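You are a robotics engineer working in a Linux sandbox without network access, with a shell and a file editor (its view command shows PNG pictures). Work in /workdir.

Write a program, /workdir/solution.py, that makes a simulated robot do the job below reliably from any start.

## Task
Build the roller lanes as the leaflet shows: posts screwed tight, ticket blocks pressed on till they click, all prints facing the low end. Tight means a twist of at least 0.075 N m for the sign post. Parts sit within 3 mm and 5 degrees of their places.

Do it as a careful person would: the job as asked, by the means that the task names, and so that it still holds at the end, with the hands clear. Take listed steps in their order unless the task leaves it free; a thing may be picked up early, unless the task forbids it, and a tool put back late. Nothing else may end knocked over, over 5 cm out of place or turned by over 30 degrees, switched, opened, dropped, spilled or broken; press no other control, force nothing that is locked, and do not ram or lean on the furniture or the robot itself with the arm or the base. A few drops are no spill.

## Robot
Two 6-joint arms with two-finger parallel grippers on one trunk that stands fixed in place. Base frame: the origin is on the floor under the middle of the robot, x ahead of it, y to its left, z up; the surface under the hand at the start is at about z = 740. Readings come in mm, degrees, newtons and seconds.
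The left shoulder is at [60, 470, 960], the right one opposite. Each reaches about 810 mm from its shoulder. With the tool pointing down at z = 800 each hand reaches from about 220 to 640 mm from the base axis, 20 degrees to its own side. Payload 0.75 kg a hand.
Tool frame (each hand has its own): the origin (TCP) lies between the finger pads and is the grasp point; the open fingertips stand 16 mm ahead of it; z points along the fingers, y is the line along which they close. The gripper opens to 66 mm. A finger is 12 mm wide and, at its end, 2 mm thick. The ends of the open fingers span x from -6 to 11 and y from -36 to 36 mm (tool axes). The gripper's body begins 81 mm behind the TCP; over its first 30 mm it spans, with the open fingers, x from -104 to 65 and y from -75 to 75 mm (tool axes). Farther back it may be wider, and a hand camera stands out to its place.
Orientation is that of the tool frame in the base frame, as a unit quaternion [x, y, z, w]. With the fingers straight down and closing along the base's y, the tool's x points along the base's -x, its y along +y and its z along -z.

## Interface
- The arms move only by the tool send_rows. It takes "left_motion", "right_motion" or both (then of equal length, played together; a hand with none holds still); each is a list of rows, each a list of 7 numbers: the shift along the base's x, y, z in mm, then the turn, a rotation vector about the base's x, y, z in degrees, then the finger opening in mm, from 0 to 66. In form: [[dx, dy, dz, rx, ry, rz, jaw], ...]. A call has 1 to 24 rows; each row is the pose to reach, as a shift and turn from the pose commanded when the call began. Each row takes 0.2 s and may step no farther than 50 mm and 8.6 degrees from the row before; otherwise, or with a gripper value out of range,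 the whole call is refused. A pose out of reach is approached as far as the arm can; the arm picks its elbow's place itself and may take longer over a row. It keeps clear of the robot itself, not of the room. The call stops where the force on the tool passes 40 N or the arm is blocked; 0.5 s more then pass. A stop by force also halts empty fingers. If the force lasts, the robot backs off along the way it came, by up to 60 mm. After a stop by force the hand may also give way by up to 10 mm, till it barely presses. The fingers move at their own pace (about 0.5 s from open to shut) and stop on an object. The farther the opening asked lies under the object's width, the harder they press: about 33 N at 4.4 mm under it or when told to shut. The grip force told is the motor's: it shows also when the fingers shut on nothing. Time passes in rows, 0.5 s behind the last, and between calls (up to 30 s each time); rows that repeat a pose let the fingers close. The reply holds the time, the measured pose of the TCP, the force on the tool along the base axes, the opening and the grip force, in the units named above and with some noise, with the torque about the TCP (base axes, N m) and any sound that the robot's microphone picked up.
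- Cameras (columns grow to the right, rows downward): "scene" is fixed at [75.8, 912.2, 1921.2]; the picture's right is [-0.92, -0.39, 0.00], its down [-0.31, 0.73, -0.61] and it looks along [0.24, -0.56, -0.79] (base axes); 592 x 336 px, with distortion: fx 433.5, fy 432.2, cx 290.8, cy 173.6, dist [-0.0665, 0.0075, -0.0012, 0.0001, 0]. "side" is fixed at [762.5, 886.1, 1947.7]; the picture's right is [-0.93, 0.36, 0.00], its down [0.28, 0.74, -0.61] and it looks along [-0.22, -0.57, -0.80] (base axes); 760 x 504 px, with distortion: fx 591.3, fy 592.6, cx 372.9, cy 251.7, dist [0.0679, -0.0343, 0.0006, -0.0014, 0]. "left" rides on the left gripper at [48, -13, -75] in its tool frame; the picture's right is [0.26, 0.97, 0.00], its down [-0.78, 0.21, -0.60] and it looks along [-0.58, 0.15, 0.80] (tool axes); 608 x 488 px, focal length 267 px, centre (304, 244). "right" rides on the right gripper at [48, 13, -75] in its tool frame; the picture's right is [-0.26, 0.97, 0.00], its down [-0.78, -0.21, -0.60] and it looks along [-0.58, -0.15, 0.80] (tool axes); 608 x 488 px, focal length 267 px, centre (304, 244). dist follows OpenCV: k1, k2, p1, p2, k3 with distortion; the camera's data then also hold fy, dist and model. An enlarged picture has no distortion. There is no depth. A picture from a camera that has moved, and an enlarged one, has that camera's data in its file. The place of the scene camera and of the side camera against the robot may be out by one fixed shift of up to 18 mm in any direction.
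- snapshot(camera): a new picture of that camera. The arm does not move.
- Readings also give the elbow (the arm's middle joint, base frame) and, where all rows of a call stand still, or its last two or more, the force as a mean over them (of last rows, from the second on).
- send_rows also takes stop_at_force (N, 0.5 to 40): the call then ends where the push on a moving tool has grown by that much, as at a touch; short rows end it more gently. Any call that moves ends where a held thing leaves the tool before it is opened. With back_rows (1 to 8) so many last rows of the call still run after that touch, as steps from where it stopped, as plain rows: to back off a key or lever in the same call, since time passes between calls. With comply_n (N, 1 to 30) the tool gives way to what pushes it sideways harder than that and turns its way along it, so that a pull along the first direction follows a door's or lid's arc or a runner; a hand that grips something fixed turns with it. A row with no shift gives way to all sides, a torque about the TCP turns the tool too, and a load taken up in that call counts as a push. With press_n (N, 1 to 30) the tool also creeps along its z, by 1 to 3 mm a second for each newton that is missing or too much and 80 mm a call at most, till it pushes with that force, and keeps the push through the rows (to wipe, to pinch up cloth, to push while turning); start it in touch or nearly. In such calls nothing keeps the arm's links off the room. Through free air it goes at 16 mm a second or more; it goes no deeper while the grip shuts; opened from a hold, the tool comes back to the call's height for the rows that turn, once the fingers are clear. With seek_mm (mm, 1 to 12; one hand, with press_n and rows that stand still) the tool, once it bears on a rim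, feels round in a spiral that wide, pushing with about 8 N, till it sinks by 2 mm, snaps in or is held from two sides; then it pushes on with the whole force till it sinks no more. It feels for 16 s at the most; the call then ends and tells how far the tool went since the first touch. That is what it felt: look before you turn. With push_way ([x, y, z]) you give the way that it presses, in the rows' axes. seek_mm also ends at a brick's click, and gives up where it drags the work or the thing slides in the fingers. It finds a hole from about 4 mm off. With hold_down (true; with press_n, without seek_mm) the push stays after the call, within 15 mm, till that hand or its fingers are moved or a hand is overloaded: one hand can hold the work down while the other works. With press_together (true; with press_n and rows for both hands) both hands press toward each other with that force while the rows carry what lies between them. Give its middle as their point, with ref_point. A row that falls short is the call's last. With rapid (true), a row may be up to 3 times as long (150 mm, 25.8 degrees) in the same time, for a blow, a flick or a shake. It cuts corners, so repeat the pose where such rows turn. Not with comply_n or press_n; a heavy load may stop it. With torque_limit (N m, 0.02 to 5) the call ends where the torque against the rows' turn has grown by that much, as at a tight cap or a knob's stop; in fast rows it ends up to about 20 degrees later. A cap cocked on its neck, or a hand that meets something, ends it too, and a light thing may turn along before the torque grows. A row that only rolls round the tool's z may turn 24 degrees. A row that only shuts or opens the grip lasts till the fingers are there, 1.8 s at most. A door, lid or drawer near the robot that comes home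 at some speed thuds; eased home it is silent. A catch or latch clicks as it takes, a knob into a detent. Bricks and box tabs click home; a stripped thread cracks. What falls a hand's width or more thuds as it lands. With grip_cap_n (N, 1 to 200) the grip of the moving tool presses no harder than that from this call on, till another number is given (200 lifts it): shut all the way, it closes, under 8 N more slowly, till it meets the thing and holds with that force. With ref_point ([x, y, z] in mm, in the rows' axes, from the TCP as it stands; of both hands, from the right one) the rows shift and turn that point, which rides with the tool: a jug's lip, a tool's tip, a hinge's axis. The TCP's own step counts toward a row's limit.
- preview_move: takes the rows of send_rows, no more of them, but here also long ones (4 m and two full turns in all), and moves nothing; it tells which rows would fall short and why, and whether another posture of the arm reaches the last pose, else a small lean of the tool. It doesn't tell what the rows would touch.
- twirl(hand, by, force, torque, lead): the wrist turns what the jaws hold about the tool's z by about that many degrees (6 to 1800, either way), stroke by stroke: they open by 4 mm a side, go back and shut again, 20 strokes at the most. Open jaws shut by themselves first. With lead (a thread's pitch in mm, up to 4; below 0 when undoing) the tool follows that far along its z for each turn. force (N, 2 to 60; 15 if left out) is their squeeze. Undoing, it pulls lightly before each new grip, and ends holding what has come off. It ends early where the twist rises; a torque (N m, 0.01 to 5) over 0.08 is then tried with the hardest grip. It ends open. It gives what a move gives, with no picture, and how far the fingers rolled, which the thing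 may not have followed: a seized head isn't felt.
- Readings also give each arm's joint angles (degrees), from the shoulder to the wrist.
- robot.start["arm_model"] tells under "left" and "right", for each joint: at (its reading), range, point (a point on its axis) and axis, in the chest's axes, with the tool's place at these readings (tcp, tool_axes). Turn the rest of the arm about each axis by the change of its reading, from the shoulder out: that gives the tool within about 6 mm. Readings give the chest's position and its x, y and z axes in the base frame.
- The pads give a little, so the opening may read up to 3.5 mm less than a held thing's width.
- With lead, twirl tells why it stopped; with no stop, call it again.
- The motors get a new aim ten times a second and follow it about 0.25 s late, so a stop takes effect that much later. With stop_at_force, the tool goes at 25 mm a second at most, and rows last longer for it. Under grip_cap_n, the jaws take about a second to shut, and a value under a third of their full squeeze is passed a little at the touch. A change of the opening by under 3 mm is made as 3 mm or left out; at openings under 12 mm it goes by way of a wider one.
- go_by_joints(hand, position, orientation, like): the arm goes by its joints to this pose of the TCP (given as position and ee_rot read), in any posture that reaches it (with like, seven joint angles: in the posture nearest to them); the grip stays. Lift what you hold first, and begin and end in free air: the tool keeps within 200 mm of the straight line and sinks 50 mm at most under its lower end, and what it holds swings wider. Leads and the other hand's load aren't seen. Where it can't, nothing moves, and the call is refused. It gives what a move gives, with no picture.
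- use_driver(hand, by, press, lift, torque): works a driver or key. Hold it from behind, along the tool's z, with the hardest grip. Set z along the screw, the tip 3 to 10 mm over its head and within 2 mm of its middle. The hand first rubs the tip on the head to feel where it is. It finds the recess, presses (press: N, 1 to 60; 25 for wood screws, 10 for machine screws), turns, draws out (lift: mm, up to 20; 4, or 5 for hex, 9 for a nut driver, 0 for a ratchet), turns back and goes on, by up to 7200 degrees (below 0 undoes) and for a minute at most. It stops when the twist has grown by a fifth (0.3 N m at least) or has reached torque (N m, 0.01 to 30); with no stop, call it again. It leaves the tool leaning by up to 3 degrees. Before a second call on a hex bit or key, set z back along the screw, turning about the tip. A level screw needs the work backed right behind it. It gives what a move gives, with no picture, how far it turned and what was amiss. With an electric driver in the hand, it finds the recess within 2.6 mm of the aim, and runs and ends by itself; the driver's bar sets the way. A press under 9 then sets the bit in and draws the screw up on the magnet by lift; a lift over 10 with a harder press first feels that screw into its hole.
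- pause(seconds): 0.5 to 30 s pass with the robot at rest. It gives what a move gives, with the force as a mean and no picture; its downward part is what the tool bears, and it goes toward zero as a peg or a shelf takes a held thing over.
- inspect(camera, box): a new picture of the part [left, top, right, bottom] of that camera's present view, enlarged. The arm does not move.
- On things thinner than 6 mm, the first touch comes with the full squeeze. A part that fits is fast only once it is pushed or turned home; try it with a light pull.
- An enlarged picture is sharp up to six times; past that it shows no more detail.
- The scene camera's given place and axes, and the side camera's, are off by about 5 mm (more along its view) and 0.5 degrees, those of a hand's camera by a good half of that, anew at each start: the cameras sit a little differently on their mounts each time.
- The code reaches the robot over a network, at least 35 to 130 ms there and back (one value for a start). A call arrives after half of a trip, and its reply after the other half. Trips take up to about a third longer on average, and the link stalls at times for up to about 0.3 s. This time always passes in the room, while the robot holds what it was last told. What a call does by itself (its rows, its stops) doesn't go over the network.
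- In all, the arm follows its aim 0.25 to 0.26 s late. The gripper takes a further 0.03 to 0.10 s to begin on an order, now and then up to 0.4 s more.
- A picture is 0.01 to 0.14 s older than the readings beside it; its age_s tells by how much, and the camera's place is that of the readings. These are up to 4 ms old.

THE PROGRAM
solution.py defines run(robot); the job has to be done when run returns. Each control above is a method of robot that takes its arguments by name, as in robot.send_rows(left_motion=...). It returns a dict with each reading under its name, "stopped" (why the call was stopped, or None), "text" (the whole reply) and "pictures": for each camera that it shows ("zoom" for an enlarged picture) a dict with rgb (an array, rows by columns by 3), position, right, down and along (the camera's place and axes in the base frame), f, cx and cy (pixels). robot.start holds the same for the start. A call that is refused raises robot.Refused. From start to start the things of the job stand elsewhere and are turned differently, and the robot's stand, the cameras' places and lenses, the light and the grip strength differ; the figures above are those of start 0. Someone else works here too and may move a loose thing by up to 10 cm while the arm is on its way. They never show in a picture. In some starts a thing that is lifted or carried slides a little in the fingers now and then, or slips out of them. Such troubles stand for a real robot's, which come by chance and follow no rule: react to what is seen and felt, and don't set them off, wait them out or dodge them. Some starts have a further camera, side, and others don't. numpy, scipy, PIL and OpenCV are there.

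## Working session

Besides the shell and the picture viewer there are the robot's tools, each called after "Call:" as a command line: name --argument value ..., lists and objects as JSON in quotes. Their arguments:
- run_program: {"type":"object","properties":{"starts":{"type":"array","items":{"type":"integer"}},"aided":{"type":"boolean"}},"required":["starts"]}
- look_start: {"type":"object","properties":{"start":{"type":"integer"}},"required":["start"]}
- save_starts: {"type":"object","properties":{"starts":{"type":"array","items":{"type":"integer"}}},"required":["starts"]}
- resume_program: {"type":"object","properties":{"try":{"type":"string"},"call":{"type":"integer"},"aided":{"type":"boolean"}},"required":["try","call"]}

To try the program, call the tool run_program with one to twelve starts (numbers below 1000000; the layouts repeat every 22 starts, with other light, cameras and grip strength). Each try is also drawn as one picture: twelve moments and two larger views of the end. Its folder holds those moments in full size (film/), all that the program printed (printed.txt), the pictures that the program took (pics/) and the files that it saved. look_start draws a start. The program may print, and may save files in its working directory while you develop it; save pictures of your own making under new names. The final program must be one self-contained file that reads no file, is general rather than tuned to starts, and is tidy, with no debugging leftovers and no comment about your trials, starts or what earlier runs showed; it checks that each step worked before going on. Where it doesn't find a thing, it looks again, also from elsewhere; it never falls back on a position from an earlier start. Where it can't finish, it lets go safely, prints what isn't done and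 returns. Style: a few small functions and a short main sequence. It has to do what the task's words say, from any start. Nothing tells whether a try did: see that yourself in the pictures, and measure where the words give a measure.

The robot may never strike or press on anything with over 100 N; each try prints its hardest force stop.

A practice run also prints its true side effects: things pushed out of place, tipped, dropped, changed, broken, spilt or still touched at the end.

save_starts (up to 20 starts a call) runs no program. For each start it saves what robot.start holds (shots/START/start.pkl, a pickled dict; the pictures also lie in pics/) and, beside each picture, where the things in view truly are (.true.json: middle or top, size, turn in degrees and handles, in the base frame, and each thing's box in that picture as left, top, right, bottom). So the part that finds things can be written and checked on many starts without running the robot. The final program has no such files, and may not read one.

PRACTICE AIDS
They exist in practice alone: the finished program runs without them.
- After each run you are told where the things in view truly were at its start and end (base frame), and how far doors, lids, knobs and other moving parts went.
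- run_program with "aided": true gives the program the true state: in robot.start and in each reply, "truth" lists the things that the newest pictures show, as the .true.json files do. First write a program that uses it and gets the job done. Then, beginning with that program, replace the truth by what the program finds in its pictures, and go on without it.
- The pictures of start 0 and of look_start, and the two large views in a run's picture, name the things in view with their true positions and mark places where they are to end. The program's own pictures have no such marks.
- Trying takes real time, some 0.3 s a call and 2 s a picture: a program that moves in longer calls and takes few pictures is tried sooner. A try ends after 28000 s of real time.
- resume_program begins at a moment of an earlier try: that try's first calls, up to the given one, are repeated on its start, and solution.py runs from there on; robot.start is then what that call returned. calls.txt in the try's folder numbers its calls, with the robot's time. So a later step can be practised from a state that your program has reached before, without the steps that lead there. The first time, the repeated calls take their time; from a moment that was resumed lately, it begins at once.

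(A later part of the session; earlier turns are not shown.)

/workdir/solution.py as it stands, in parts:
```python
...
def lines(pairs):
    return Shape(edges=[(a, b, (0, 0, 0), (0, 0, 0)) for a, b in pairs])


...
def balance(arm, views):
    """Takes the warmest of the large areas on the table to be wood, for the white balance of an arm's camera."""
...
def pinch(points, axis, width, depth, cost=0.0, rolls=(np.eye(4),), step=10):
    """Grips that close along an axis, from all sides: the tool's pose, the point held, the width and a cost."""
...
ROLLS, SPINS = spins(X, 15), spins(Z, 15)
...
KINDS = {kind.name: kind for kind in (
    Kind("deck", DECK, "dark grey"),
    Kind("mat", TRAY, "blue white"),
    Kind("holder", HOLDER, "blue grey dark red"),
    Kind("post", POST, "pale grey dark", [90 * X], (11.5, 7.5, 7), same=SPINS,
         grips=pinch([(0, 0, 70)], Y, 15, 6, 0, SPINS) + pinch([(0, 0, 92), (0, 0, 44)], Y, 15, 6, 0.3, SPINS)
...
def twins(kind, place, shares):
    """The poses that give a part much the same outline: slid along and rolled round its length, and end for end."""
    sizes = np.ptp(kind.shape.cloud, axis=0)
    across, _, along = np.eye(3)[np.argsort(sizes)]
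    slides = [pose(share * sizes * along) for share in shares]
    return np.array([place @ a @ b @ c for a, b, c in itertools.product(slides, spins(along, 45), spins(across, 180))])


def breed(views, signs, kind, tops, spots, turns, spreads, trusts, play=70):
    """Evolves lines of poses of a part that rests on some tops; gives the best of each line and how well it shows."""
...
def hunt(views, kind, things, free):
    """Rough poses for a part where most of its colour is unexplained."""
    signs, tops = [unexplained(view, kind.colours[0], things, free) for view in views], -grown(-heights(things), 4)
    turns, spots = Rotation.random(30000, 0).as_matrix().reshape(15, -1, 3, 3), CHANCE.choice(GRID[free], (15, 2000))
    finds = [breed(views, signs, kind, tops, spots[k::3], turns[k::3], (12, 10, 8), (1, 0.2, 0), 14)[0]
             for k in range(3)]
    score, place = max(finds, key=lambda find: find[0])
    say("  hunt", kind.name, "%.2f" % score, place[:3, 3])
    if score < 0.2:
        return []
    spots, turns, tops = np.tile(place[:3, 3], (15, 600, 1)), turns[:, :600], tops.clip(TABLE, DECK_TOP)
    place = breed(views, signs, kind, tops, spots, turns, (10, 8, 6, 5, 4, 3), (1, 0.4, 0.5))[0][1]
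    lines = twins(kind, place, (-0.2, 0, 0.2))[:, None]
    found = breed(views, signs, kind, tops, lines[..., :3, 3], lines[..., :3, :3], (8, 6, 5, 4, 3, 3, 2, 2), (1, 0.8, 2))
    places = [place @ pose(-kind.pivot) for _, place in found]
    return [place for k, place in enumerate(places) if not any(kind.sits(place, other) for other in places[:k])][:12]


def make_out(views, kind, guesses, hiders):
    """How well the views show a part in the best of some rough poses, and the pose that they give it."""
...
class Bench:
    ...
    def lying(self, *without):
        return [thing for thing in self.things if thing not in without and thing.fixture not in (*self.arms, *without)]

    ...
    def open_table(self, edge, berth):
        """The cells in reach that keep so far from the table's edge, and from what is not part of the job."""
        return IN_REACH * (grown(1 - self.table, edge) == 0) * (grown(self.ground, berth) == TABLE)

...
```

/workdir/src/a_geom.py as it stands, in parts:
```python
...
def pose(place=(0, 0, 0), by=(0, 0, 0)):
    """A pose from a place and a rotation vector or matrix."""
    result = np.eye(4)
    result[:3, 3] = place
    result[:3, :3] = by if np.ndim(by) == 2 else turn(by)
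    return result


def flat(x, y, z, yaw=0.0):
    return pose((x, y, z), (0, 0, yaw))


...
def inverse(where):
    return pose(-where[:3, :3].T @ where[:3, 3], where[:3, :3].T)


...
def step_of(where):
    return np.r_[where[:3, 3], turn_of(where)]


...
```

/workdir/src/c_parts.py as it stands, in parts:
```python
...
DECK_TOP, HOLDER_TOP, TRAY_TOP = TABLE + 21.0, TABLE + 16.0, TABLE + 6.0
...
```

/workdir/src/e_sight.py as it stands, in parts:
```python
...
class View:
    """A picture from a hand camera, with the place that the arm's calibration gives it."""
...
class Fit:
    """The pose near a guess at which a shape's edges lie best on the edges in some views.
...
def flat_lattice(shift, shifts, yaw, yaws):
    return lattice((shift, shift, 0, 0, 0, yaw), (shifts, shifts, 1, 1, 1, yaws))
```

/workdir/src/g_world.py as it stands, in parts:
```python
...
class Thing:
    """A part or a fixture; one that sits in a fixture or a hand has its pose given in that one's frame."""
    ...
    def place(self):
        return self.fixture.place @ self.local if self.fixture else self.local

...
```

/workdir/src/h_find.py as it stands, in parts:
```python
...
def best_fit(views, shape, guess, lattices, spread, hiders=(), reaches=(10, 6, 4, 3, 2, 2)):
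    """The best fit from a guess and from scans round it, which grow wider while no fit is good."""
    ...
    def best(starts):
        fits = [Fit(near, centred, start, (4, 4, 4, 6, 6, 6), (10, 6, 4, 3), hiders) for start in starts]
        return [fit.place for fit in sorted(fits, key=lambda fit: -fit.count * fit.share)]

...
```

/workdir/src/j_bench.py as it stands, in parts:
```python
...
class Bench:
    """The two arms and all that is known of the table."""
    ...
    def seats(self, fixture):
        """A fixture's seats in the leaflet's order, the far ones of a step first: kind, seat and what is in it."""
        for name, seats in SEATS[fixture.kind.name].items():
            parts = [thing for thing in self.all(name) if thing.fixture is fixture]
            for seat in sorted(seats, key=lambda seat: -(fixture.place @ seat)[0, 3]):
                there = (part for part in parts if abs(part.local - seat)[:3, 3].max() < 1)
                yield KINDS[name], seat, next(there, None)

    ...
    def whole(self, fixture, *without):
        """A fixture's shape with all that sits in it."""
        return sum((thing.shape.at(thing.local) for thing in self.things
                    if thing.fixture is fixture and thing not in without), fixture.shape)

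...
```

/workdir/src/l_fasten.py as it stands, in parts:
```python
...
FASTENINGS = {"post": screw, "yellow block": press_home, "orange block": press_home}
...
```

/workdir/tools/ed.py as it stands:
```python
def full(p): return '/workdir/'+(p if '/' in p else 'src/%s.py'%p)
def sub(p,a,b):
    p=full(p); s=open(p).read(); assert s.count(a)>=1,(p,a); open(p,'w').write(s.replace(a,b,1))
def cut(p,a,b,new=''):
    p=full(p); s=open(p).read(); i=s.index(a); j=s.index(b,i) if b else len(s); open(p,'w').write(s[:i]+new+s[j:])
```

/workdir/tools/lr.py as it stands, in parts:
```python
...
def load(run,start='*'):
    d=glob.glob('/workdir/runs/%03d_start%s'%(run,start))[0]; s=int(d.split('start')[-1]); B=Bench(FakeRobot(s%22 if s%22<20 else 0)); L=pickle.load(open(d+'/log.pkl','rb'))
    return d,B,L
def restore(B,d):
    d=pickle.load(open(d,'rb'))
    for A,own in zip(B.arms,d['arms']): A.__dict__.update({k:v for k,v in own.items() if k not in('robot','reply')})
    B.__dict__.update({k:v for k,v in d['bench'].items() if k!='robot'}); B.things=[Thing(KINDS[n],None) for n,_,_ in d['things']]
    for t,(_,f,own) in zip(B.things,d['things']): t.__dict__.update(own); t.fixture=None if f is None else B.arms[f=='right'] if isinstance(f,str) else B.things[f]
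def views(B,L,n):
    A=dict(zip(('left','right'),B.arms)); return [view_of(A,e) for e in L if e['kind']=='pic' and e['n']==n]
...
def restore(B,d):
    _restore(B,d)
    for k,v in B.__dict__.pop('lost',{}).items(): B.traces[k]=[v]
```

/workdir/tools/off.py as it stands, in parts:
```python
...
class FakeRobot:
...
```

```bash
cd /workdir; cp -r src bak/src_r56; cd tools; python3 strip.py /workdir/solution.py; cd ..; wc solution.py; awk 'length>120' solution.py; grep -n "say(\|show(\|state(\|checkpoint\|truth\|#dev\|open(" solution.py; python3 -m pyflakes solution.py 2>/dev/null; python3 -c "import solution"
```

```text
2305 lines; 2 over 120; []
unused []
  unused in admits {'margin'}
  2304  14763 114782 solution.py
         + pinch([(0, 0, 25)], Y, 15, 6, 1, SPINS) + pinch([(0, 0, z) for z in (15, 50, 85)], Y, 15, 12, 1.5, SPINS, 15)),
    found = breed(views, signs, kind, tops, lines[..., :3, 3], lines[..., :3, :3], (8, 6, 5, 4, 3, 3, 2, 2), (1, 0.8, 2))
```

```bash
cd /workdir/tools; python3 - <<'EOF'
from ed import *
sub('g_world','''         + pinch([(0, 0, 25)], Y, 15, 6, 1, SPINS) + pinch([(0, 0, z) for z in (15, 50, 85)], Y, 15, 12, 1.5, SPINS, 15)),
''','''         + pinch([(0, 0, 25)], Y, 15, 6, 1, SPINS)
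         + pinch([(0, 0, z) for z in (15, 50, 85)], Y, 15, 12, 1.5, SPINS, 15)),
''')
sub('h_find','''    lines = twins(kind, place, (-0.2, 0, 0.2))[:, None]
    found = breed(views, signs, kind, tops, lines[..., :3, 3], lines[..., :3, :3], (8, 6, 5, 4, 3, 3, 2, 2), (1, 0.8, 2))
''','''    lines = twins(kind, place, (-0.2, 0, 0.2))[:, None, :3]
    found = breed(views, signs, kind, tops, lines[..., 3], lines[..., :3], (8, 6, 5, 4, 3, 3, 2, 2), (1, 0.8, 2))
''')
EOF
python3 strip.py /workdir/solution.py; cd ..; cp -r src/* bak/src_r56/; cp solution.py bak/solution_056.py; cd tools; cat > t185.py <<'EOF'
from lr import *
d,B,L=load(55,170); restore(B,d+'/stray001.pkl')
V=views(B,L,1)[2:14]
for A in B.arms: balance(A,V)
g=hunt(V,KINDS['roller'],B.lying(),B.open_table(0,30)); print(make_out(V,KINDS['roller'],g,[]))
EOF
python3 t185.py
```

```text
2306 lines; 0 over 120; []
unused []
  unused in admits {'margin'}
(np.float64(0.7345598405051325), array([[ -0.84,  -0.47,   0.27, 712.12],
       [  0.54,  -0.67,   0.52, 305.87],
       [ -0.06,   0.58,   0.81, 755.78],
       [  0.  ,   0.  ,   0.  ,   1.  ]]))
```

Call:
run_program --starts '[176,177,178,179,180,182,183,184]'

```text
start 176: the program ran to its end; ended at 2162 s after 1115 calls; force stops 0; side effects: none; picture: runs/056_start176/film.png
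truly, at the start (base frame, mm): lane deck middle [496.0, 57.0, 756.0], turned 3.0 degrees; side rail middle [378.0, -150.0, 778.0], turned -82.0 degrees; side rail middle [384.0, -200.0, 778.0], turned -82.0 degrees; side rail middle [391.0, -249.0, 778.0], turned -82.0 degrees; roller middle [449.0, 361.0, 758.0], turned 100.0 degrees; roller middle [371.0, 379.0, 757.0], turned -94.0 degrees; roller middle [292.0, 271.0, 754.0], turned -159.0 degrees; roller middle [558.0, 278.0, 751.0], turned -99.0 degrees; roller middle [315.0, 132.0, 751.0], turned 27.0 degrees; roller middle [303.0, 34.0, 751.0], turned -51.0 degrees; roller middle [485.0, 506.0, 751.0], turned 159.0 degrees; roller middle [498.0, 278.0, 757.0], turned -90.0 degrees; front stop middle [318.0, -345.0, 774.0], turned -82.0 degrees; front stop middle [368.0, -338.0, 774.0], turned -82.0 degrees; header sign middle [720.0, -166.0, 765.0], turned 127.0 degrees; sign post middle [439.0, -304.0, 815.0], turned -82.0 degrees
truly, at the end (base frame, mm): lane deck middle [468.0, 59.0, 756.0], turned 3.0 degrees; side rail middle [372.0, 54.0, 783.0], turned 3.0 degrees; side rail middle [468.0, 59.0, 783.0], turned 3.0 degrees; side rail middle [564.0, 64.0, 783.0], turned 3.0 degrees; roller middle [512.0, 145.0, 795.0], turned 3.0 degrees; roller middle [422.0, -4.0, 780.0], turned -177.0 degrees; roller middle [519.0, 1.0, 780.0], turned 3.0 degrees; roller middle [420.0, 44.0, 785.0], turned 3.0 degrees; roller middle [417.0, 92.0, 790.0], turned 3.0 degrees; roller middle [414.0, 141.0, 795.0], turned -177.0 degrees; roller middle [516.0, 50.0, 785.0], turned 3.0 degrees; roller middle [513.0, 97.0, 790.0], turned 3.0 degrees; front stop middle [426.0, -37.0, 797.0], turned 3.0 degrees; front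 stop middle [522.0, -32.0, 797.0], turned 3.0 degrees; header sign middle [462.0, 182.0, 886.0], turned 3.0 degrees; sign post middle [414.0, 182.0, 821.0], turned -111.0 degrees
Trouble: the roller is not where it was

start 177: the program ran to its end; ended at 1873 s after 1009 calls; force stops 0; side effects: none; picture: runs/056_start177/film.png
truly, at the start (base frame, mm): lane deck middle [420.0, -153.0, 756.0], turned 91.0 degrees; side rail middle [501.0, -361.0, 778.0], turned -110.0 degrees; side rail middle [484.0, -408.0, 778.0], turned -110.0 degrees; side rail middle [467.0, -455.0, 778.0], turned -110.0 degrees; roller middle [273.0, 90.0, 751.0], turned -88.0 degrees; roller middle [587.0, 121.0, 751.0], turned -64.0 degrees; roller middle [516.0, 252.0, 757.0], turned 95.0 degrees; roller middle [378.0, -6.0, 751.0], turned -2.0 degrees; roller middle [324.0, 295.0, 754.0], turned 82.0 degrees; roller middle [388.0, 148.0, 757.0], turned -54.0 degrees; roller middle [388.0, 299.0, 754.0], turned 76.0 degrees; roller middle [498.0, 78.0, 757.0], turned -90.0 degrees; front stop middle [358.0, -506.0, 774.0], turned -110.0 degrees; front stop middle [405.0, -523.0, 774.0], turned -110.0 degrees; header sign middle [655.0, -512.0, 765.0], turned -92.0 degrees; sign post middle [484.0, -525.0, 815.0], turned -110.0 degrees
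truly, at the end (base frame, mm): lane deck middle [420.0, -153.0, 756.0], turned 91.0 degrees; side rail middle [417.0, -57.0, 783.0], turned 92.0 degrees; side rail middle [420.0, -153.0, 783.0], turned 92.0 degrees; side rail middle [422.0, -249.0, 783.0], turned 92.0 degrees; roller middle [481.0, -198.0, 780.0], turned -89.0 degrees; roller middle [382.0, -108.0, 790.0], turned -89.0 degrees; roller middle [334.0, -109.0, 795.0], turned 91.0 degrees; roller middle [478.0, -103.0, 780.0], turned 92.0 degrees; roller middle [385.0, -202.0, 790.0], turned -89.0 degrees; roller middle [432.0, -200.0, 785.0], turned -89.0 degrees; roller middle [431.0, -106.0, 785.0], turned -88.0 degrees; roller middle [338.0, -203.0, 795.0], turned -89.0 degrees; front stop middle [512.0, -103.0, 797.0], turned 92.0 degrees; front stop middle [515.0, -200.0, 797.0], turned 91.0 degrees; header sign middle [296.0, -156.0, 886.0], turned 92.0 degrees; sign post middle [293.0, -109.0, 821.0], turned -43.0 degrees

start 178: the program ran to its end; ended at 1821 s after 961 calls; force stops 0; side effects: none; picture: runs/056_start178/film.png
truly, at the start (base frame, mm): lane deck middle [530.0, -9.0, 756.0], turned -89.0 degrees; side rail middle [502.0, -182.0, 778.0], turned -89.0 degrees; side rail middle [503.0, -232.0, 778.0], turned -89.0 degrees; side rail middle [504.0, -282.0, 778.0], turned -89.0 degrees; roller middle [392.0, 352.0, 757.0], turned -90.0 degrees; roller middle [528.0, 459.0, 751.0], turned 5.0 degrees; roller middle [496.0, 352.0, 757.0], turned -90.0 degrees; roller middle [590.0, 293.0, 755.0], turned -177.0 degrees; roller middle [330.0, 387.0, 751.0], turned 74.0 degrees; roller middle [441.0, 178.0, 757.0], turned -97.0 degrees; roller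 middle [533.0, 188.0, 758.0], turned -55.0 degrees; roller middle [672.0, 181.0, 751.0], turned 62.0 degrees; front stop middle [421.0, -369.0, 774.0], turned -89.0 degrees; front stop middle [471.0, -367.0, 774.0], turned -89.0 degrees; header sign middle [405.0, -501.0, 765.0], turned -23.0 degrees; sign post middle [545.0, -341.0, 815.0], turned -89.0 degrees
truly, at the end (base frame, mm): lane deck middle [421.0, -42.0, 756.0], turned -91.0 degrees; side rail middle [418.0, -138.0, 783.0], turned -91.0 degrees; side rail middle [420.0, -42.0, 783.0], turned -91.0 degrees; side rail middle [422.0, 55.0, 784.0], turned -91.0 degrees; roller middle [456.0, -91.0, 790.0], turned -91.0 degrees; roller middle [503.0, -91.0, 795.0], turned 88.0 degrees; roller middle [361.0, 7.0, 780.0], turned -91.0 degrees; roller middle [406.0, -90.0, 785.0], turned 89.0 degrees; roller middle [409.0, 6.0, 785.0], turned -91.0 degrees; roller middle [457.0, 4.0, 790.0], turned -91.0 degrees; roller middle [504.0, 4.0, 795.0], turned -91.0 degrees; roller middle [358.0, -90.0, 780.0], turned -91.0 degrees; front stop middle [325.0, -86.0, 797.0], turned -91.0 degrees; front stop middle [327.0, 8.0, 797.0], turned -91.0 degrees; header sign middle [544.0, -44.0, 886.0], turned -91.0 degrees; sign post middle [545.0, -92.0, 821.0], turned -122.0 degrees

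start 179: the program ran to its end; ended at 2055 s after 1113 calls; force stops 0; side effects: none; picture: runs/056_start179/film.png
truly, at the start (base frame, mm): lane deck middle [527.0, 8.0, 756.0], turned -95.0 degrees; side rail middle [429.0, -197.0, 778.0], turned -88.0 degrees; side rail middle [431.0, -247.0, 778.0], turned -88.0 degrees; side rail middle [432.0, -297.0, 778.0], turned -88.0 degrees; roller middle [344.0, 242.0, 754.0], turned -153.0 degrees; roller middle [444.0, 352.0, 757.0], turned -90.0 degrees; roller middle [404.0, 443.0, 754.0], turned -89.0 degrees; roller middle [575.0, 187.0, 756.0], turned 175.0 degrees; roller middle [458.0, 273.0, 757.0], turned 8.0 degrees; roller middle [668.0, 289.0, 751.0], turned -135.0 degrees; roller middle [306.0, 348.0, 751.0], turned -54.0 degrees; roller middle [527.0, 479.0, 751.0], turned -29.0 degrees; front stop middle [350.0, -385.0, 774.0], turned -88.0 degrees; front stop middle [400.0, -383.0, 774.0], turned -88.0 degrees; header sign middle [662.0, -200.0, 765.0], turned -6.0 degrees; sign post middle [474.0, -356.0, 815.0], turned -88.0 degrees
truly, at the end (base frame, mm): lane deck middle [438.0, -36.0, 756.0], turned -94.0 degrees; side rail middle [431.0, -132.0, 783.0], turned -94.0 degrees; side rail middle [444.0, 60.0, 783.0], turned -94.0 degrees; side rail middle [438.0, -36.0, 783.0], turned -94.0 degrees; roller middle [471.0, -87.0, 790.0], turned -94.0 degrees; roller middle [525.0, 5.0, 795.0], turned 86.0 degrees; roller middle [477.0, 9.0, 790.0], turned 86.0 degrees; roller middle [381.0, 16.0, 780.0], turned 86.0 degrees; roller middle [429.0, 13.0, 785.0], turned 86.0 degrees; roller middle [374.0, -81.0, 780.0], turned 86.0 degrees; roller middle [422.0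, -85.0, 785.0], turned 86.0 degrees; roller middle [519.0, -89.0, 795.0], turned 86.0 degrees; front stop middle [341.0, -78.0, 797.0], turned -94.0 degrees; front stop middle [348.0, 18.0, 797.0], turned 86.0 degrees; header sign middle [561.0, -44.0, 886.0], turned -94.0 degrees; sign post middle [561.0, -93.0, 821.0], turned 26.0 degrees

start 180: the program ran to its end; ended at 2100 s after 1100 calls; force stops 0; side effects: none; picture: runs/056_start180/film.png
truly, at the start (base frame, mm): lane deck middle [402.0, 80.0, 756.0], turned -88.0 degrees; side rail middle [430.0, -131.0, 778.0], turned -82.0 degrees; side rail middle [437.0, -181.0, 778.0], turned -82.0 degrees; side rail middle [443.0, -230.0, 778.0], turned -82.0 degrees; roller middle [273.0, 266.0, 751.0], turned 97.0 degrees; roller middle [385.0, 461.0, 757.0], turned -88.0 degrees; roller middle [298.0, 499.0, 755.0], turned 36.0 degrees; roller middle [613.0, 309.0, 751.0], turned 95.0 degrees; roller middle [337.0, 335.0, 757.0], turned -88.0 degrees; roller middle [389.0, 337.0, 757.0], turned -88.0 degrees; roller middle [505.0, 227.0, 751.0], turned -179.0 degrees; roller middle [434.0, 605.0, 751.0], turned -134.0 degrees; front stop middle [371.0, -326.0, 774.0], turned -82.0 degrees; front stop middle [420.0, -319.0, 774.0], turned -82.0 degrees; header sign middle [695.0, -75.0, 765.0], turned 17.0 degrees; sign post middle [491.0, -284.0, 815.0], turned -82.0 degrees
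truly, at the end (base frame, mm): lane deck middle [403.0, 79.0, 756.0], turned -88.0 degrees; side rail middle [400.0, 175.0, 783.0], turned -88.0 degrees; side rail middle [403.0, 79.0, 783.0], turned -88.0 degrees; side rail middle [406.0, -17.0, 783.0], turned -88.0 degrees; roller middle [389.0, 126.0, 785.0], turned -89.0 degrees; roller middle [489.0, 32.0, 795.0], turned -88.0 degrees; roller middle [341.0, 126.0, 780.0], turned -88.0 degrees; roller middle [437.0, 128.0, 790.0], turned 91.0 degrees; roller middle [393.0, 29.0, 785.0], turned 92.0 degrees; roller middle [486.0, 131.0, 795.0], turned -88.0 degrees; roller middle [345.0, 30.0, 780.0], turned -88.0 degrees; roller middle [441.0, 31.0, 790.0], turned -88.0 degrees; front stop middle [307.0, 125.0, 797.0], turned 92.0 degrees; front stop middle [311.0, 28.0, 797.0], turned -88.0 degrees; header sign middle [527.0, 83.0, 886.0], turned -88.0 degrees; sign post middle [528.0, 131.0, 821.0], turned 0.0 degrees

start 182: the program ran to its end; ended at 1897 s after 1002 calls; force stops 0; side effects: none; picture: runs/056_start182/film.png
truly, at the start (base frame, mm): lane deck middle [460.0, -11.0, 756.0], turned -85.0 degrees; side rail middle [473.0, -235.0, 778.0], turned -83.0 degrees; side rail middle [479.0, -285.0, 778.0], turned -83.0 degrees; side rail middle [486.0, -335.0, 778.0], turned -83.0 degrees; roller middle [324.0, 462.0, 751.0], turned 58.0 degrees; roller middle [444.0, 352.0, 757.0], turned -90.0 degrees; roller middle [496.0, 352.0, 757.0], turned -90.0 degrees; roller middle [630.0, 189.0, 751.0], turned 101.0 degrees; roller middle [331.0, 202.0, 751.0], turned 34.0 degrees; roller middle [319.0, 315.0, 751.0], turned 132.0 degrees; roller middle [496.0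, 228.0, 757.0], turned -90.0 degrees; roller middle [620.0, 288.0, 751.0], turned -143.0 degrees; front stop middle [412.0, -430.0, 774.0], turned -83.0 degrees; front stop middle [462.0, -423.0, 774.0], turned -83.0 degrees; header sign middle [707.0, -177.0, 765.0], turned 123.0 degrees; sign post middle [533.0, -389.0, 815.0], turned -83.0 degrees
truly, at the end (base frame, mm): lane deck middle [466.0, -9.0, 756.0], turned -85.0 degrees; side rail middle [458.0, 87.0, 783.0], turned -85.0 degrees; side rail middle [466.0, -9.0, 783.0], turned -85.0 degrees; side rail middle [474.0, -105.0, 783.0], turned -85.0 degrees; roller middle [497.0, 42.0, 790.0], turned 95.0 degrees; roller middle [411.0, -64.0, 780.0], turned 95.0 degrees; roller middle [402.0, 33.0, 780.0], turned -85.0 degrees; roller middle [554.0, -49.0, 795.0], turned 95.0 degrees; roller middle [506.0, -56.0, 790.0], turned 95.0 degrees; roller middle [546.0, 45.0, 795.0], turned -85.0 degrees; roller middle [450.0, 37.0, 785.0], turned -86.0 degrees; roller middle [458.0, -60.0, 785.0], turned 95.0 degrees; front stop middle [368.0, 32.0, 797.0], turned -85.0 degrees; front stop middle [377.0, -66.0, 797.0], turned -85.0 degrees; header sign middle [590.0, 1.0, 886.0], turned -86.0 degrees; sign post middle [588.0, 49.0, 821.0], turned -116.0 degrees

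start 183: the program ran to its end; ended at 1808 s after 978 calls; force stops 0; side effects: none; picture: runs/056_start183/film.png
truly, at the start (base frame, mm): lane deck middle [421.0, -57.0, 756.0], turned -89.0 degrees; side rail middle [380.0, -264.0, 778.0], turned -97.0 degrees; side rail middle [374.0, -314.0, 778.0], turned -97.0 degrees; side rail middle [368.0, -364.0, 778.0], turned -97.0 degrees; roller middle [482.0, 399.0, 754.0], turned -118.0 degrees; roller middle [555.0, 123.0, 754.0], turned 141.0 degrees; roller middle [299.0, 96.0, 751.0], turned 5.0 degrees; roller middle [459.0, 271.0, 757.0], turned 89.0 degrees; roller middle [354.0, 180.0, 757.0], turned -90.0 degrees; roller middle [574.0, 428.0, 751.0], turned -99.0 degrees; roller middle [280.0, 187.0, 751.0], turned -95.0 degrees; roller middle [655.0, -91.0, 751.0], turned -43.0 degrees; front stop middle [274.0, -438.0, 774.0], turned -97.0 degrees; front stop middle [323.0, -444.0, 774.0], turned -97.0 degrees; header sign middle [602.0, -309.0, 765.0], turned 126.0 degrees; sign post middle [401.0, -428.0, 815.0], turned -97.0 degrees
truly, at the end (base frame, mm): lane deck middle [421.0, -57.0, 756.0], turned -89.0 degrees; side rail middle [419.0, 39.0, 783.0], turned -89.0 degrees; side rail middle [421.0, -57.0, 783.0], turned -89.0 degrees; side rail middle [423.0, -153.0, 783.0], turned -89.0 degrees; roller middle [457.0, -106.0, 790.0], turned 91.0 degrees; roller middle [360.0, -12.0, 780.0], turned 91.0 degrees; roller middle [408.0, -11.0, 785.0], turned -89.0 degrees; roller middle [456.0, -10.0, 790.0], turned 91.0 degrees; roller middle [361.0, -108.0, 780.0], turned 91.0 degrees; roller middle [504.0, -9.0, 795.0], turned -89.0 degrees; roller middle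 [410.0, -107.0, 785.0], turned 91.0 degrees; roller middle [506.0, -103.0, 795.0], turned -89.0 degrees; front stop middle [326.0, -9.0, 797.0], turned 91.0 degrees; front stop middle [328.0, -107.0, 797.0], turned -89.0 degrees; header sign middle [545.0, -54.0, 886.0], turned -89.0 degrees; sign post middle [546.0, -7.0, 821.0], turned 32.0 degrees

start 184: the program ran to its end; ended at 2991 s after 1517 calls; force stops 0; side effects: none; picture: runs/056_start184/film.png
truly, at the start (base frame, mm): lane deck middle [490.0, -27.0, 756.0], turned -88.0 degrees; side rail middle [449.0, -223.0, 778.0], turned -84.0 degrees; side rail middle [454.0, -273.0, 778.0], turned -84.0 degrees; side rail middle [459.0, -323.0, 778.0], turned -84.0 degrees; roller middle [314.0, 381.0, 751.0], turned -80.0 degrees; roller middle [481.0, 335.0, 757.0], turned -94.0 degrees; roller middle [533.0, 332.0, 757.0], turned -94.0 degrees; roller middle [585.0, 328.0, 757.0], turned -94.0 degrees; roller middle [519.0, 477.0, 751.0], turned 18.0 degrees; roller middle [420.0, 161.0, 757.0], turned -86.0 degrees; roller middle [526.0, 208.0, 757.0], turned -94.0 degrees; roller middle [577.0, 205.0, 757.0], turned -94.0 degrees; front stop middle [382.0, -415.0, 774.0], turned -84.0 degrees; front stop middle [432.0, -411.0, 774.0], turned -84.0 degrees; header sign middle [710.0, -266.0, 765.0], turned -22.0 degrees; sign post middle [504.0, -378.0, 815.0], turned -84.0 degrees
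truly, at the end (base frame, mm): lane deck middle [408.0, -60.0, 756.0], turned -85.0 degrees; side rail middle [399.0, 36.0, 783.0], turned -85.0 degrees; side rail middle [407.0, -60.0, 783.0], turned -85.0 degrees; side rail middle [416.0, -156.0, 783.0], turned -85.0 degrees; roller middle [448.0, -106.0, 790.0], turned -85.0 degrees; roller middle [399.0, -110.0, 785.0], turned -85.0 degrees; roller middle [343.0, -18.0, 780.0], turned -85.0 degrees; roller middle [352.0, -115.0, 780.0], turned -85.0 degrees; roller middle [486.0, -7.0, 795.0], turned -85.0 degrees; roller middle [440.0, -9.0, 790.0], turned -85.0 degrees; roller middle [391.0, -13.0, 785.0], turned 95.0 degrees; roller middle [496.0, -100.0, 795.0], turned -85.0 degrees; front stop middle [309.0, -19.0, 797.0], turned -85.0 degrees; front stop middle [318.0, -117.0, 797.0], turned -85.0 degrees; header sign middle [531.0, -48.0, 886.0], turned -85.0 degrees; sign post middle [529.0, -1.0, 821.0], turned -116.0 degrees
Trouble: the fingers are not true on the post
Trouble: the fingers are not true on the post
```

```bash
cd /workdir/tools; cat fin.py; cmp ../solution.py ../bak/solution_056.py && echo same; ls ../runs/056_start184 ../runs/056_start184/film; ls ../runs/056_start184/pics | tail -24 | tr '\n' ' '
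```

```text
"""the last check pictures of each try of a run, cut to the unit"""
from lr import *
import re
run=int(sys.argv[1]); ims=[]
for d in sorted(glob.glob('/workdir/runs/%03d_start*'%run)):
    im=cv2.imread(sorted(glob.glob(d+'/film/*'))[-1]); hsv=cv2.cvtColor(im,cv2.COLOR_BGR2HSV)
    m=((abs(hsv[...,0].astype(int)-29)<5)&(hsv[...,1]>150)&(hsv[...,2]>120)).astype(np.float32); dk=(hsv[...,2]<80).astype(np.float32)
    y,x=np.unravel_index((cv2.blur(m,(9,9))*cv2.blur(dk,(41,41))).argmax(),m.shape); k=3*592/im.shape[1]
    c=cv2.warpAffine(im,np.array([[k,0,190-k*x],[0,k,170-k*y]]),(380,340),flags=cv2.INTER_CUBIC); cv2.putText(c,d.split('start')[-1],(4,18),0,.6,(0,0,255),2); ims.append(c)
ims+=[ims[0]*0]*(-len(ims)%4)
cv2.imwrite('../tmp/m.jpg',np.vstack([np.hstack(ims[i:i+4]) for i in range(0,len(ims),4)]))
same
../runs/056_start184:
calls.txt
film
film.png
pics
printed.txt
solution.py

../runs/056_start184/film:
00_0s.png
01_53s.png
02_158s.png
03_251s.png
04_490s.png
05_751s.png
06_1030s.png
07_1273s.png
08_1740s.png
09_2140s.png
10_2773s.png
11_2991s.png
924_zoom.json 924_zoom.png 925_right.json 925_right.png 927_right.json 927_right.png 946_right.json 946_right.png 950_left.json 950_left.png 962_zoom.json 962_zoom.png 963_left.json 963_left.png 965_left.json 965_left.png 980_left.json 980_left.png 984_left.json 984_left.png 995_zoom.json 995_zoom.png 996_left.json 996_left.png 
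```

```bash
cd /workdir/tools; cat > fin2.py <<'EOF'
"""for each try: the last hand picture that best shows the prints, cut to the sign; args: run start:x:y:yaw of the deck"""
import sys,glob,json,cv2,numpy as np
run=int(sys.argv[1]); ims=[]
for a in sys.argv[2:]:
    s,x,y,yaw=map(int,a.split(':')); d='/workdir/runs/%03d_start%d/pics/'%(run,s)
    up=np.array([-np.sin(np.radians(yaw)),np.cos(np.radians(yaw)),0]); p=np.array([x,y,835])+110*up
    files=sorted(glob.glob(d+'*.json'),key=lambda f:int(f.split('/')[-1].split('_')[0]))[-10:]; best=None
    for f in files:
        c=json.load(open(f)); c=c.get('camera',c) if isinstance(c.get('camera'),dict) else c
        v=p-np.array(c['position']); q=np.array([v@c[k] for k in('right','down','along')]); u=q[:2]/q[2]*267+(304,244)
        score=(v/np.linalg.norm(v))@up-0.01*max(0,u[1]-230)-0.01*max(0,abs(u[0]-300)-60)*(u[1]>120)-0.01*max(0,50-u[1])
        if best is None or score>best[0]: best=score,f,u,q[2]
    _,f,u,z=best; k=z/267*1.7; im=cv2.imread(f[:-4]+'png')
    c=cv2.warpAffine(im,np.array([[-k,0,220+k*u[0]],[0,-k,170+k*u[1]]]),(440,400),flags=cv2.INTER_CUBIC); cv2.putText(c,str(s),(4,18),0,.6,(0,0,255),2); ims.append(c)
ims+=[ims[0]*0]*(-len(ims)%4)
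cv2.imwrite('../tmp/m.jpg',np.vstack([np.hstack(ims[i:i+4]) for i in range(0,len(ims),4)]))
EOF
python3 fin2.py 56 176:468:59:3 177:420:-153:91 178:421:-42:-91 179:438:-36:-94 180:403:79:-88 182:466:-9:-85 183:421:-57:-89 184:408:-60:-85 || head -c 600 ../runs/056_start184/pics/996_left.json
```

```text
(no output)
```

View /workdir/tmp/m.jpg

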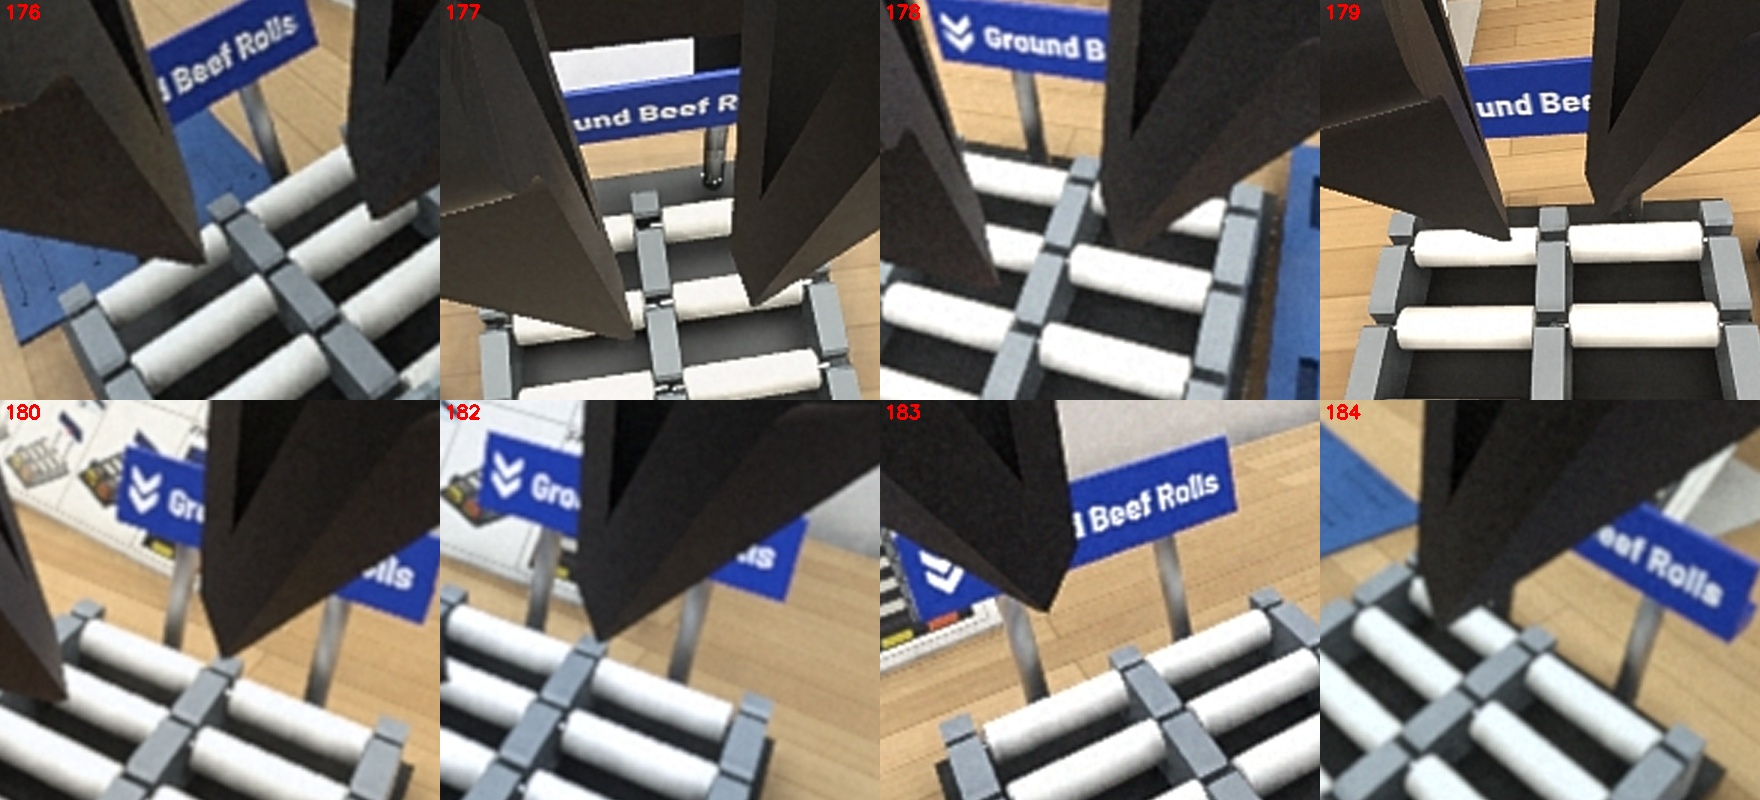

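```bash
cd /workdir/tools; grep -n "PIN_LINE" ../src/c_parts.py | head -2; sed -i 's/p=np.array(\[x,y,835\])+110\*up/p=np.array([x,y,775])-122*up/; s/score=(v\/np.linalg.norm(v))@up.*/score=(v\/np.linalg.norm(v))@up-0.01*max(0,u[1]-150)-0.02*max(0,40-u[1])/; s/170+k\*u\[1\]\]\]),(440,400)/190+k*u[1]]]),(440,330)/' fin2.py; python3 fin2.py 56 176:468:59:3 177:420:-153:91 178:421:-42:-91 179:438:-36:-94 180:403:79:-88 182:466:-9:-85 183:421:-57:-89 184:408:-60:-85; for s in 176 184; do grep -ci "click" ../runs/056_start$s/calls.txt; done; sed -n 300,304p ../runs/056_start184/calls.txt | cut -c1-200
```

```text
24:LANES, RAIL_LINES, STUD_LINE, PIN_LINE, STOP_LINE = (-48, 48), (-96, 0, 96), 126, -127, -94
29:           + [peg.at(flat(x, y, 0)) for peg, y in ((STUD, STUD_LINE), (PIN, PIN_LINE)) for x in LANES],
0
0
300 591.6 s send_rows
301 595.3 s send_rows
302 596.7 s send_rows
303 600.4 s send_rows
304 601.6 s send_rows
```

View /workdir/tmp/m.jpg

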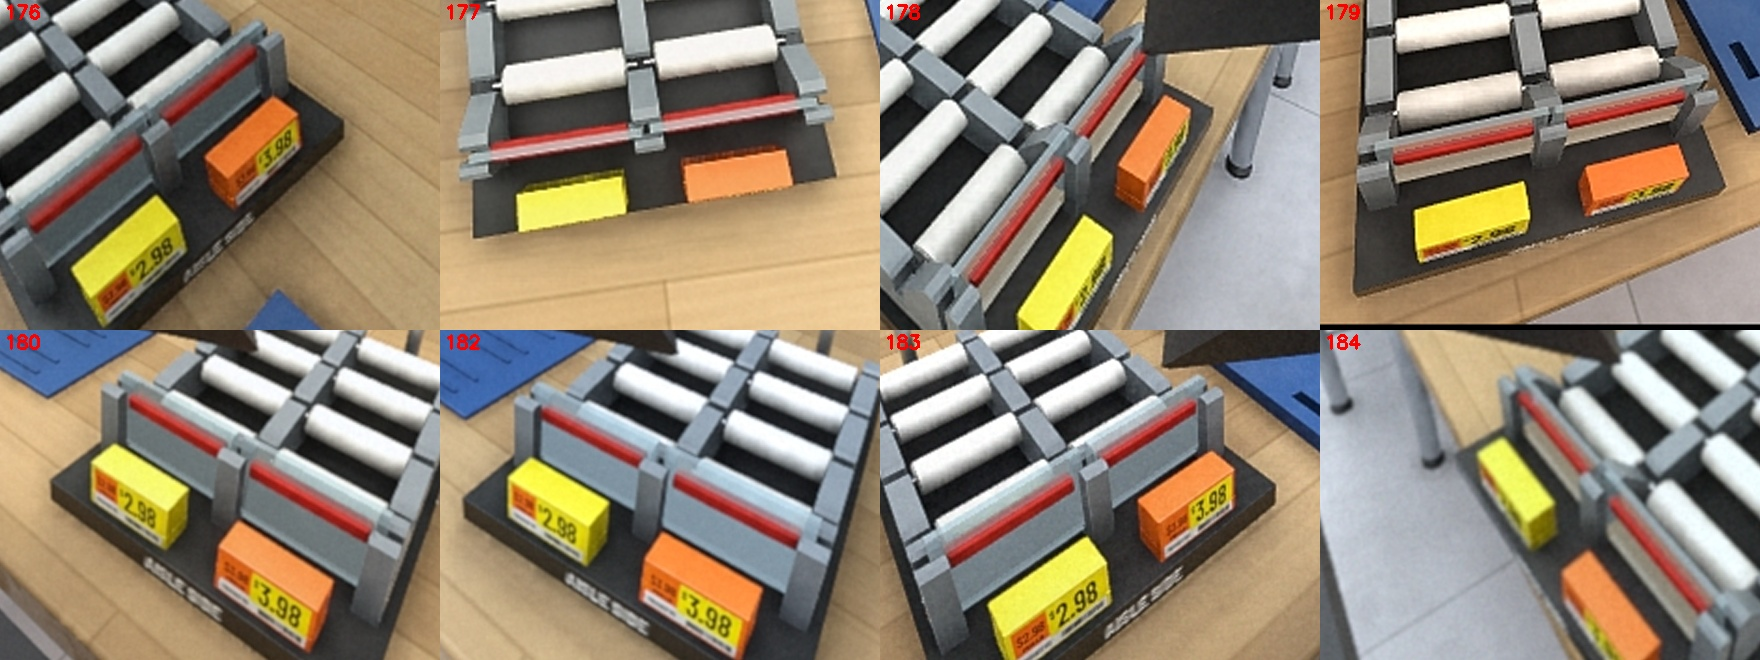

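```bash
cd /workdir/tools; cat > fin3.py <<'EOF'
"""offsets of blocks and posts from their seats in the last ten hand pictures; args as fin2"""
from lr import *
run=int(sys.argv[1])
for a in sys.argv[2:]:
    s,x,y,yaw=map(int,a.split(':')); d='/workdir/runs/%03d_start%d/pics/'%(run,s); B=Bench(FakeRobot(0))
    deck=Thing(KINDS['deck'],flat(x,y,DECK_TOP,yaw)); B.things=[deck]; B.things+=[Thing(k,seat,deck) for k,seat,_ in B.seats(deck)]
    parts=[t for t in B.things if t.kind.name in FASTENINGS]; R={t:[] for t in parts}
    for f in sorted(glob.glob(d+'*.json'),key=lambda f:int(f.split('/')[-1].split('_')[0]))[-10:]:
        c=json.load(open(f)); A=B.arms['right' in f.split('/')[-1]]
        v=View(A,dict(c,rgb=cv2.imread(f[:-4]+'png')[...,::-1],f=c.get('f',267),cx=c.get('cx',304),cy=c.get('cy',244)))
        cam=pose(c['position'],Rotation.from_matrix(np.column_stack([c[k] for k in('right','down','along')])).as_matrix())
        v.__class__=type('V',(View,),dict(camera=cam)); v.clear=cv2.erode(np.uint8(np.pad(np.ones((486,606)),1)),np.ones((7,7)))>0
        fit=best_fit([v],B.whole(deck,*parts),deck.place,[flat_lattice(40,27,6,5)],(20,20,20,5,5,5),reaches=(16,10,6,4,3,2,2))
        if fit.share<.55: continue
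        for t in parts:
            seat=fit.place@t.local; g=Fit([v],t.shape,seat,(3,3,1,1,1,6),(5,3,2,2),[(B.whole(deck,t),fit.place)])
            if g.share>.65 and g.count>15: R[t].append(step_of(inverse(seat)@g.place)[[0,1,2,5]])
    print(s,*['%s %d %s'%(t.kind.name[:6],len(R[t]),np.median(R[t],0).round(1) if R[t] else '') for t in parts if 'block' in t.kind.name],flush=True)
EOF
python3 fin3.py 56 176:468:59:3 177:420:-153:91 178:421:-42:-91 179:438:-36:-94 180:403:79:-88 182:466:-9:-85 183:421:-57:-89 184:408:-60:-85
```

```text
176 yellow 7 [-0.3  0.4  0.   0.5] orange 5 [-0.5  0.1 -0.   0.9]
177 yellow 3 [-0.3  1.2 -0.   0.2] orange 3 [-0.1  1.  -0.1 -0.5]
178 yellow 6 [ 0.1  1.3  0.  -0.1] orange 5 [-0.1  1.  -0.  -0.1]
179 yellow 7 [ 0.3  0.9 -0.   0.6] orange 7 [ 0.1  1.3 -0.1 -0. ]
180 yellow 9 [0.  0.8 0.  0.7] orange 8 [-0.1  0.9  0.  -0.1]
182 yellow 7 [-0.3  1.   0.1 -0.3] orange 7 [-0.3  0.7 -0.  -0. ]
183 yellow 7 [-0.3  0.8  0.  -0.4] orange 8 [-0.3  0.8 -0.1 -0.9]
184 yellow 5 [0.2 1.4 0.1 0.7] orange 7 [-0.3  1.1  0.   0.4]
```

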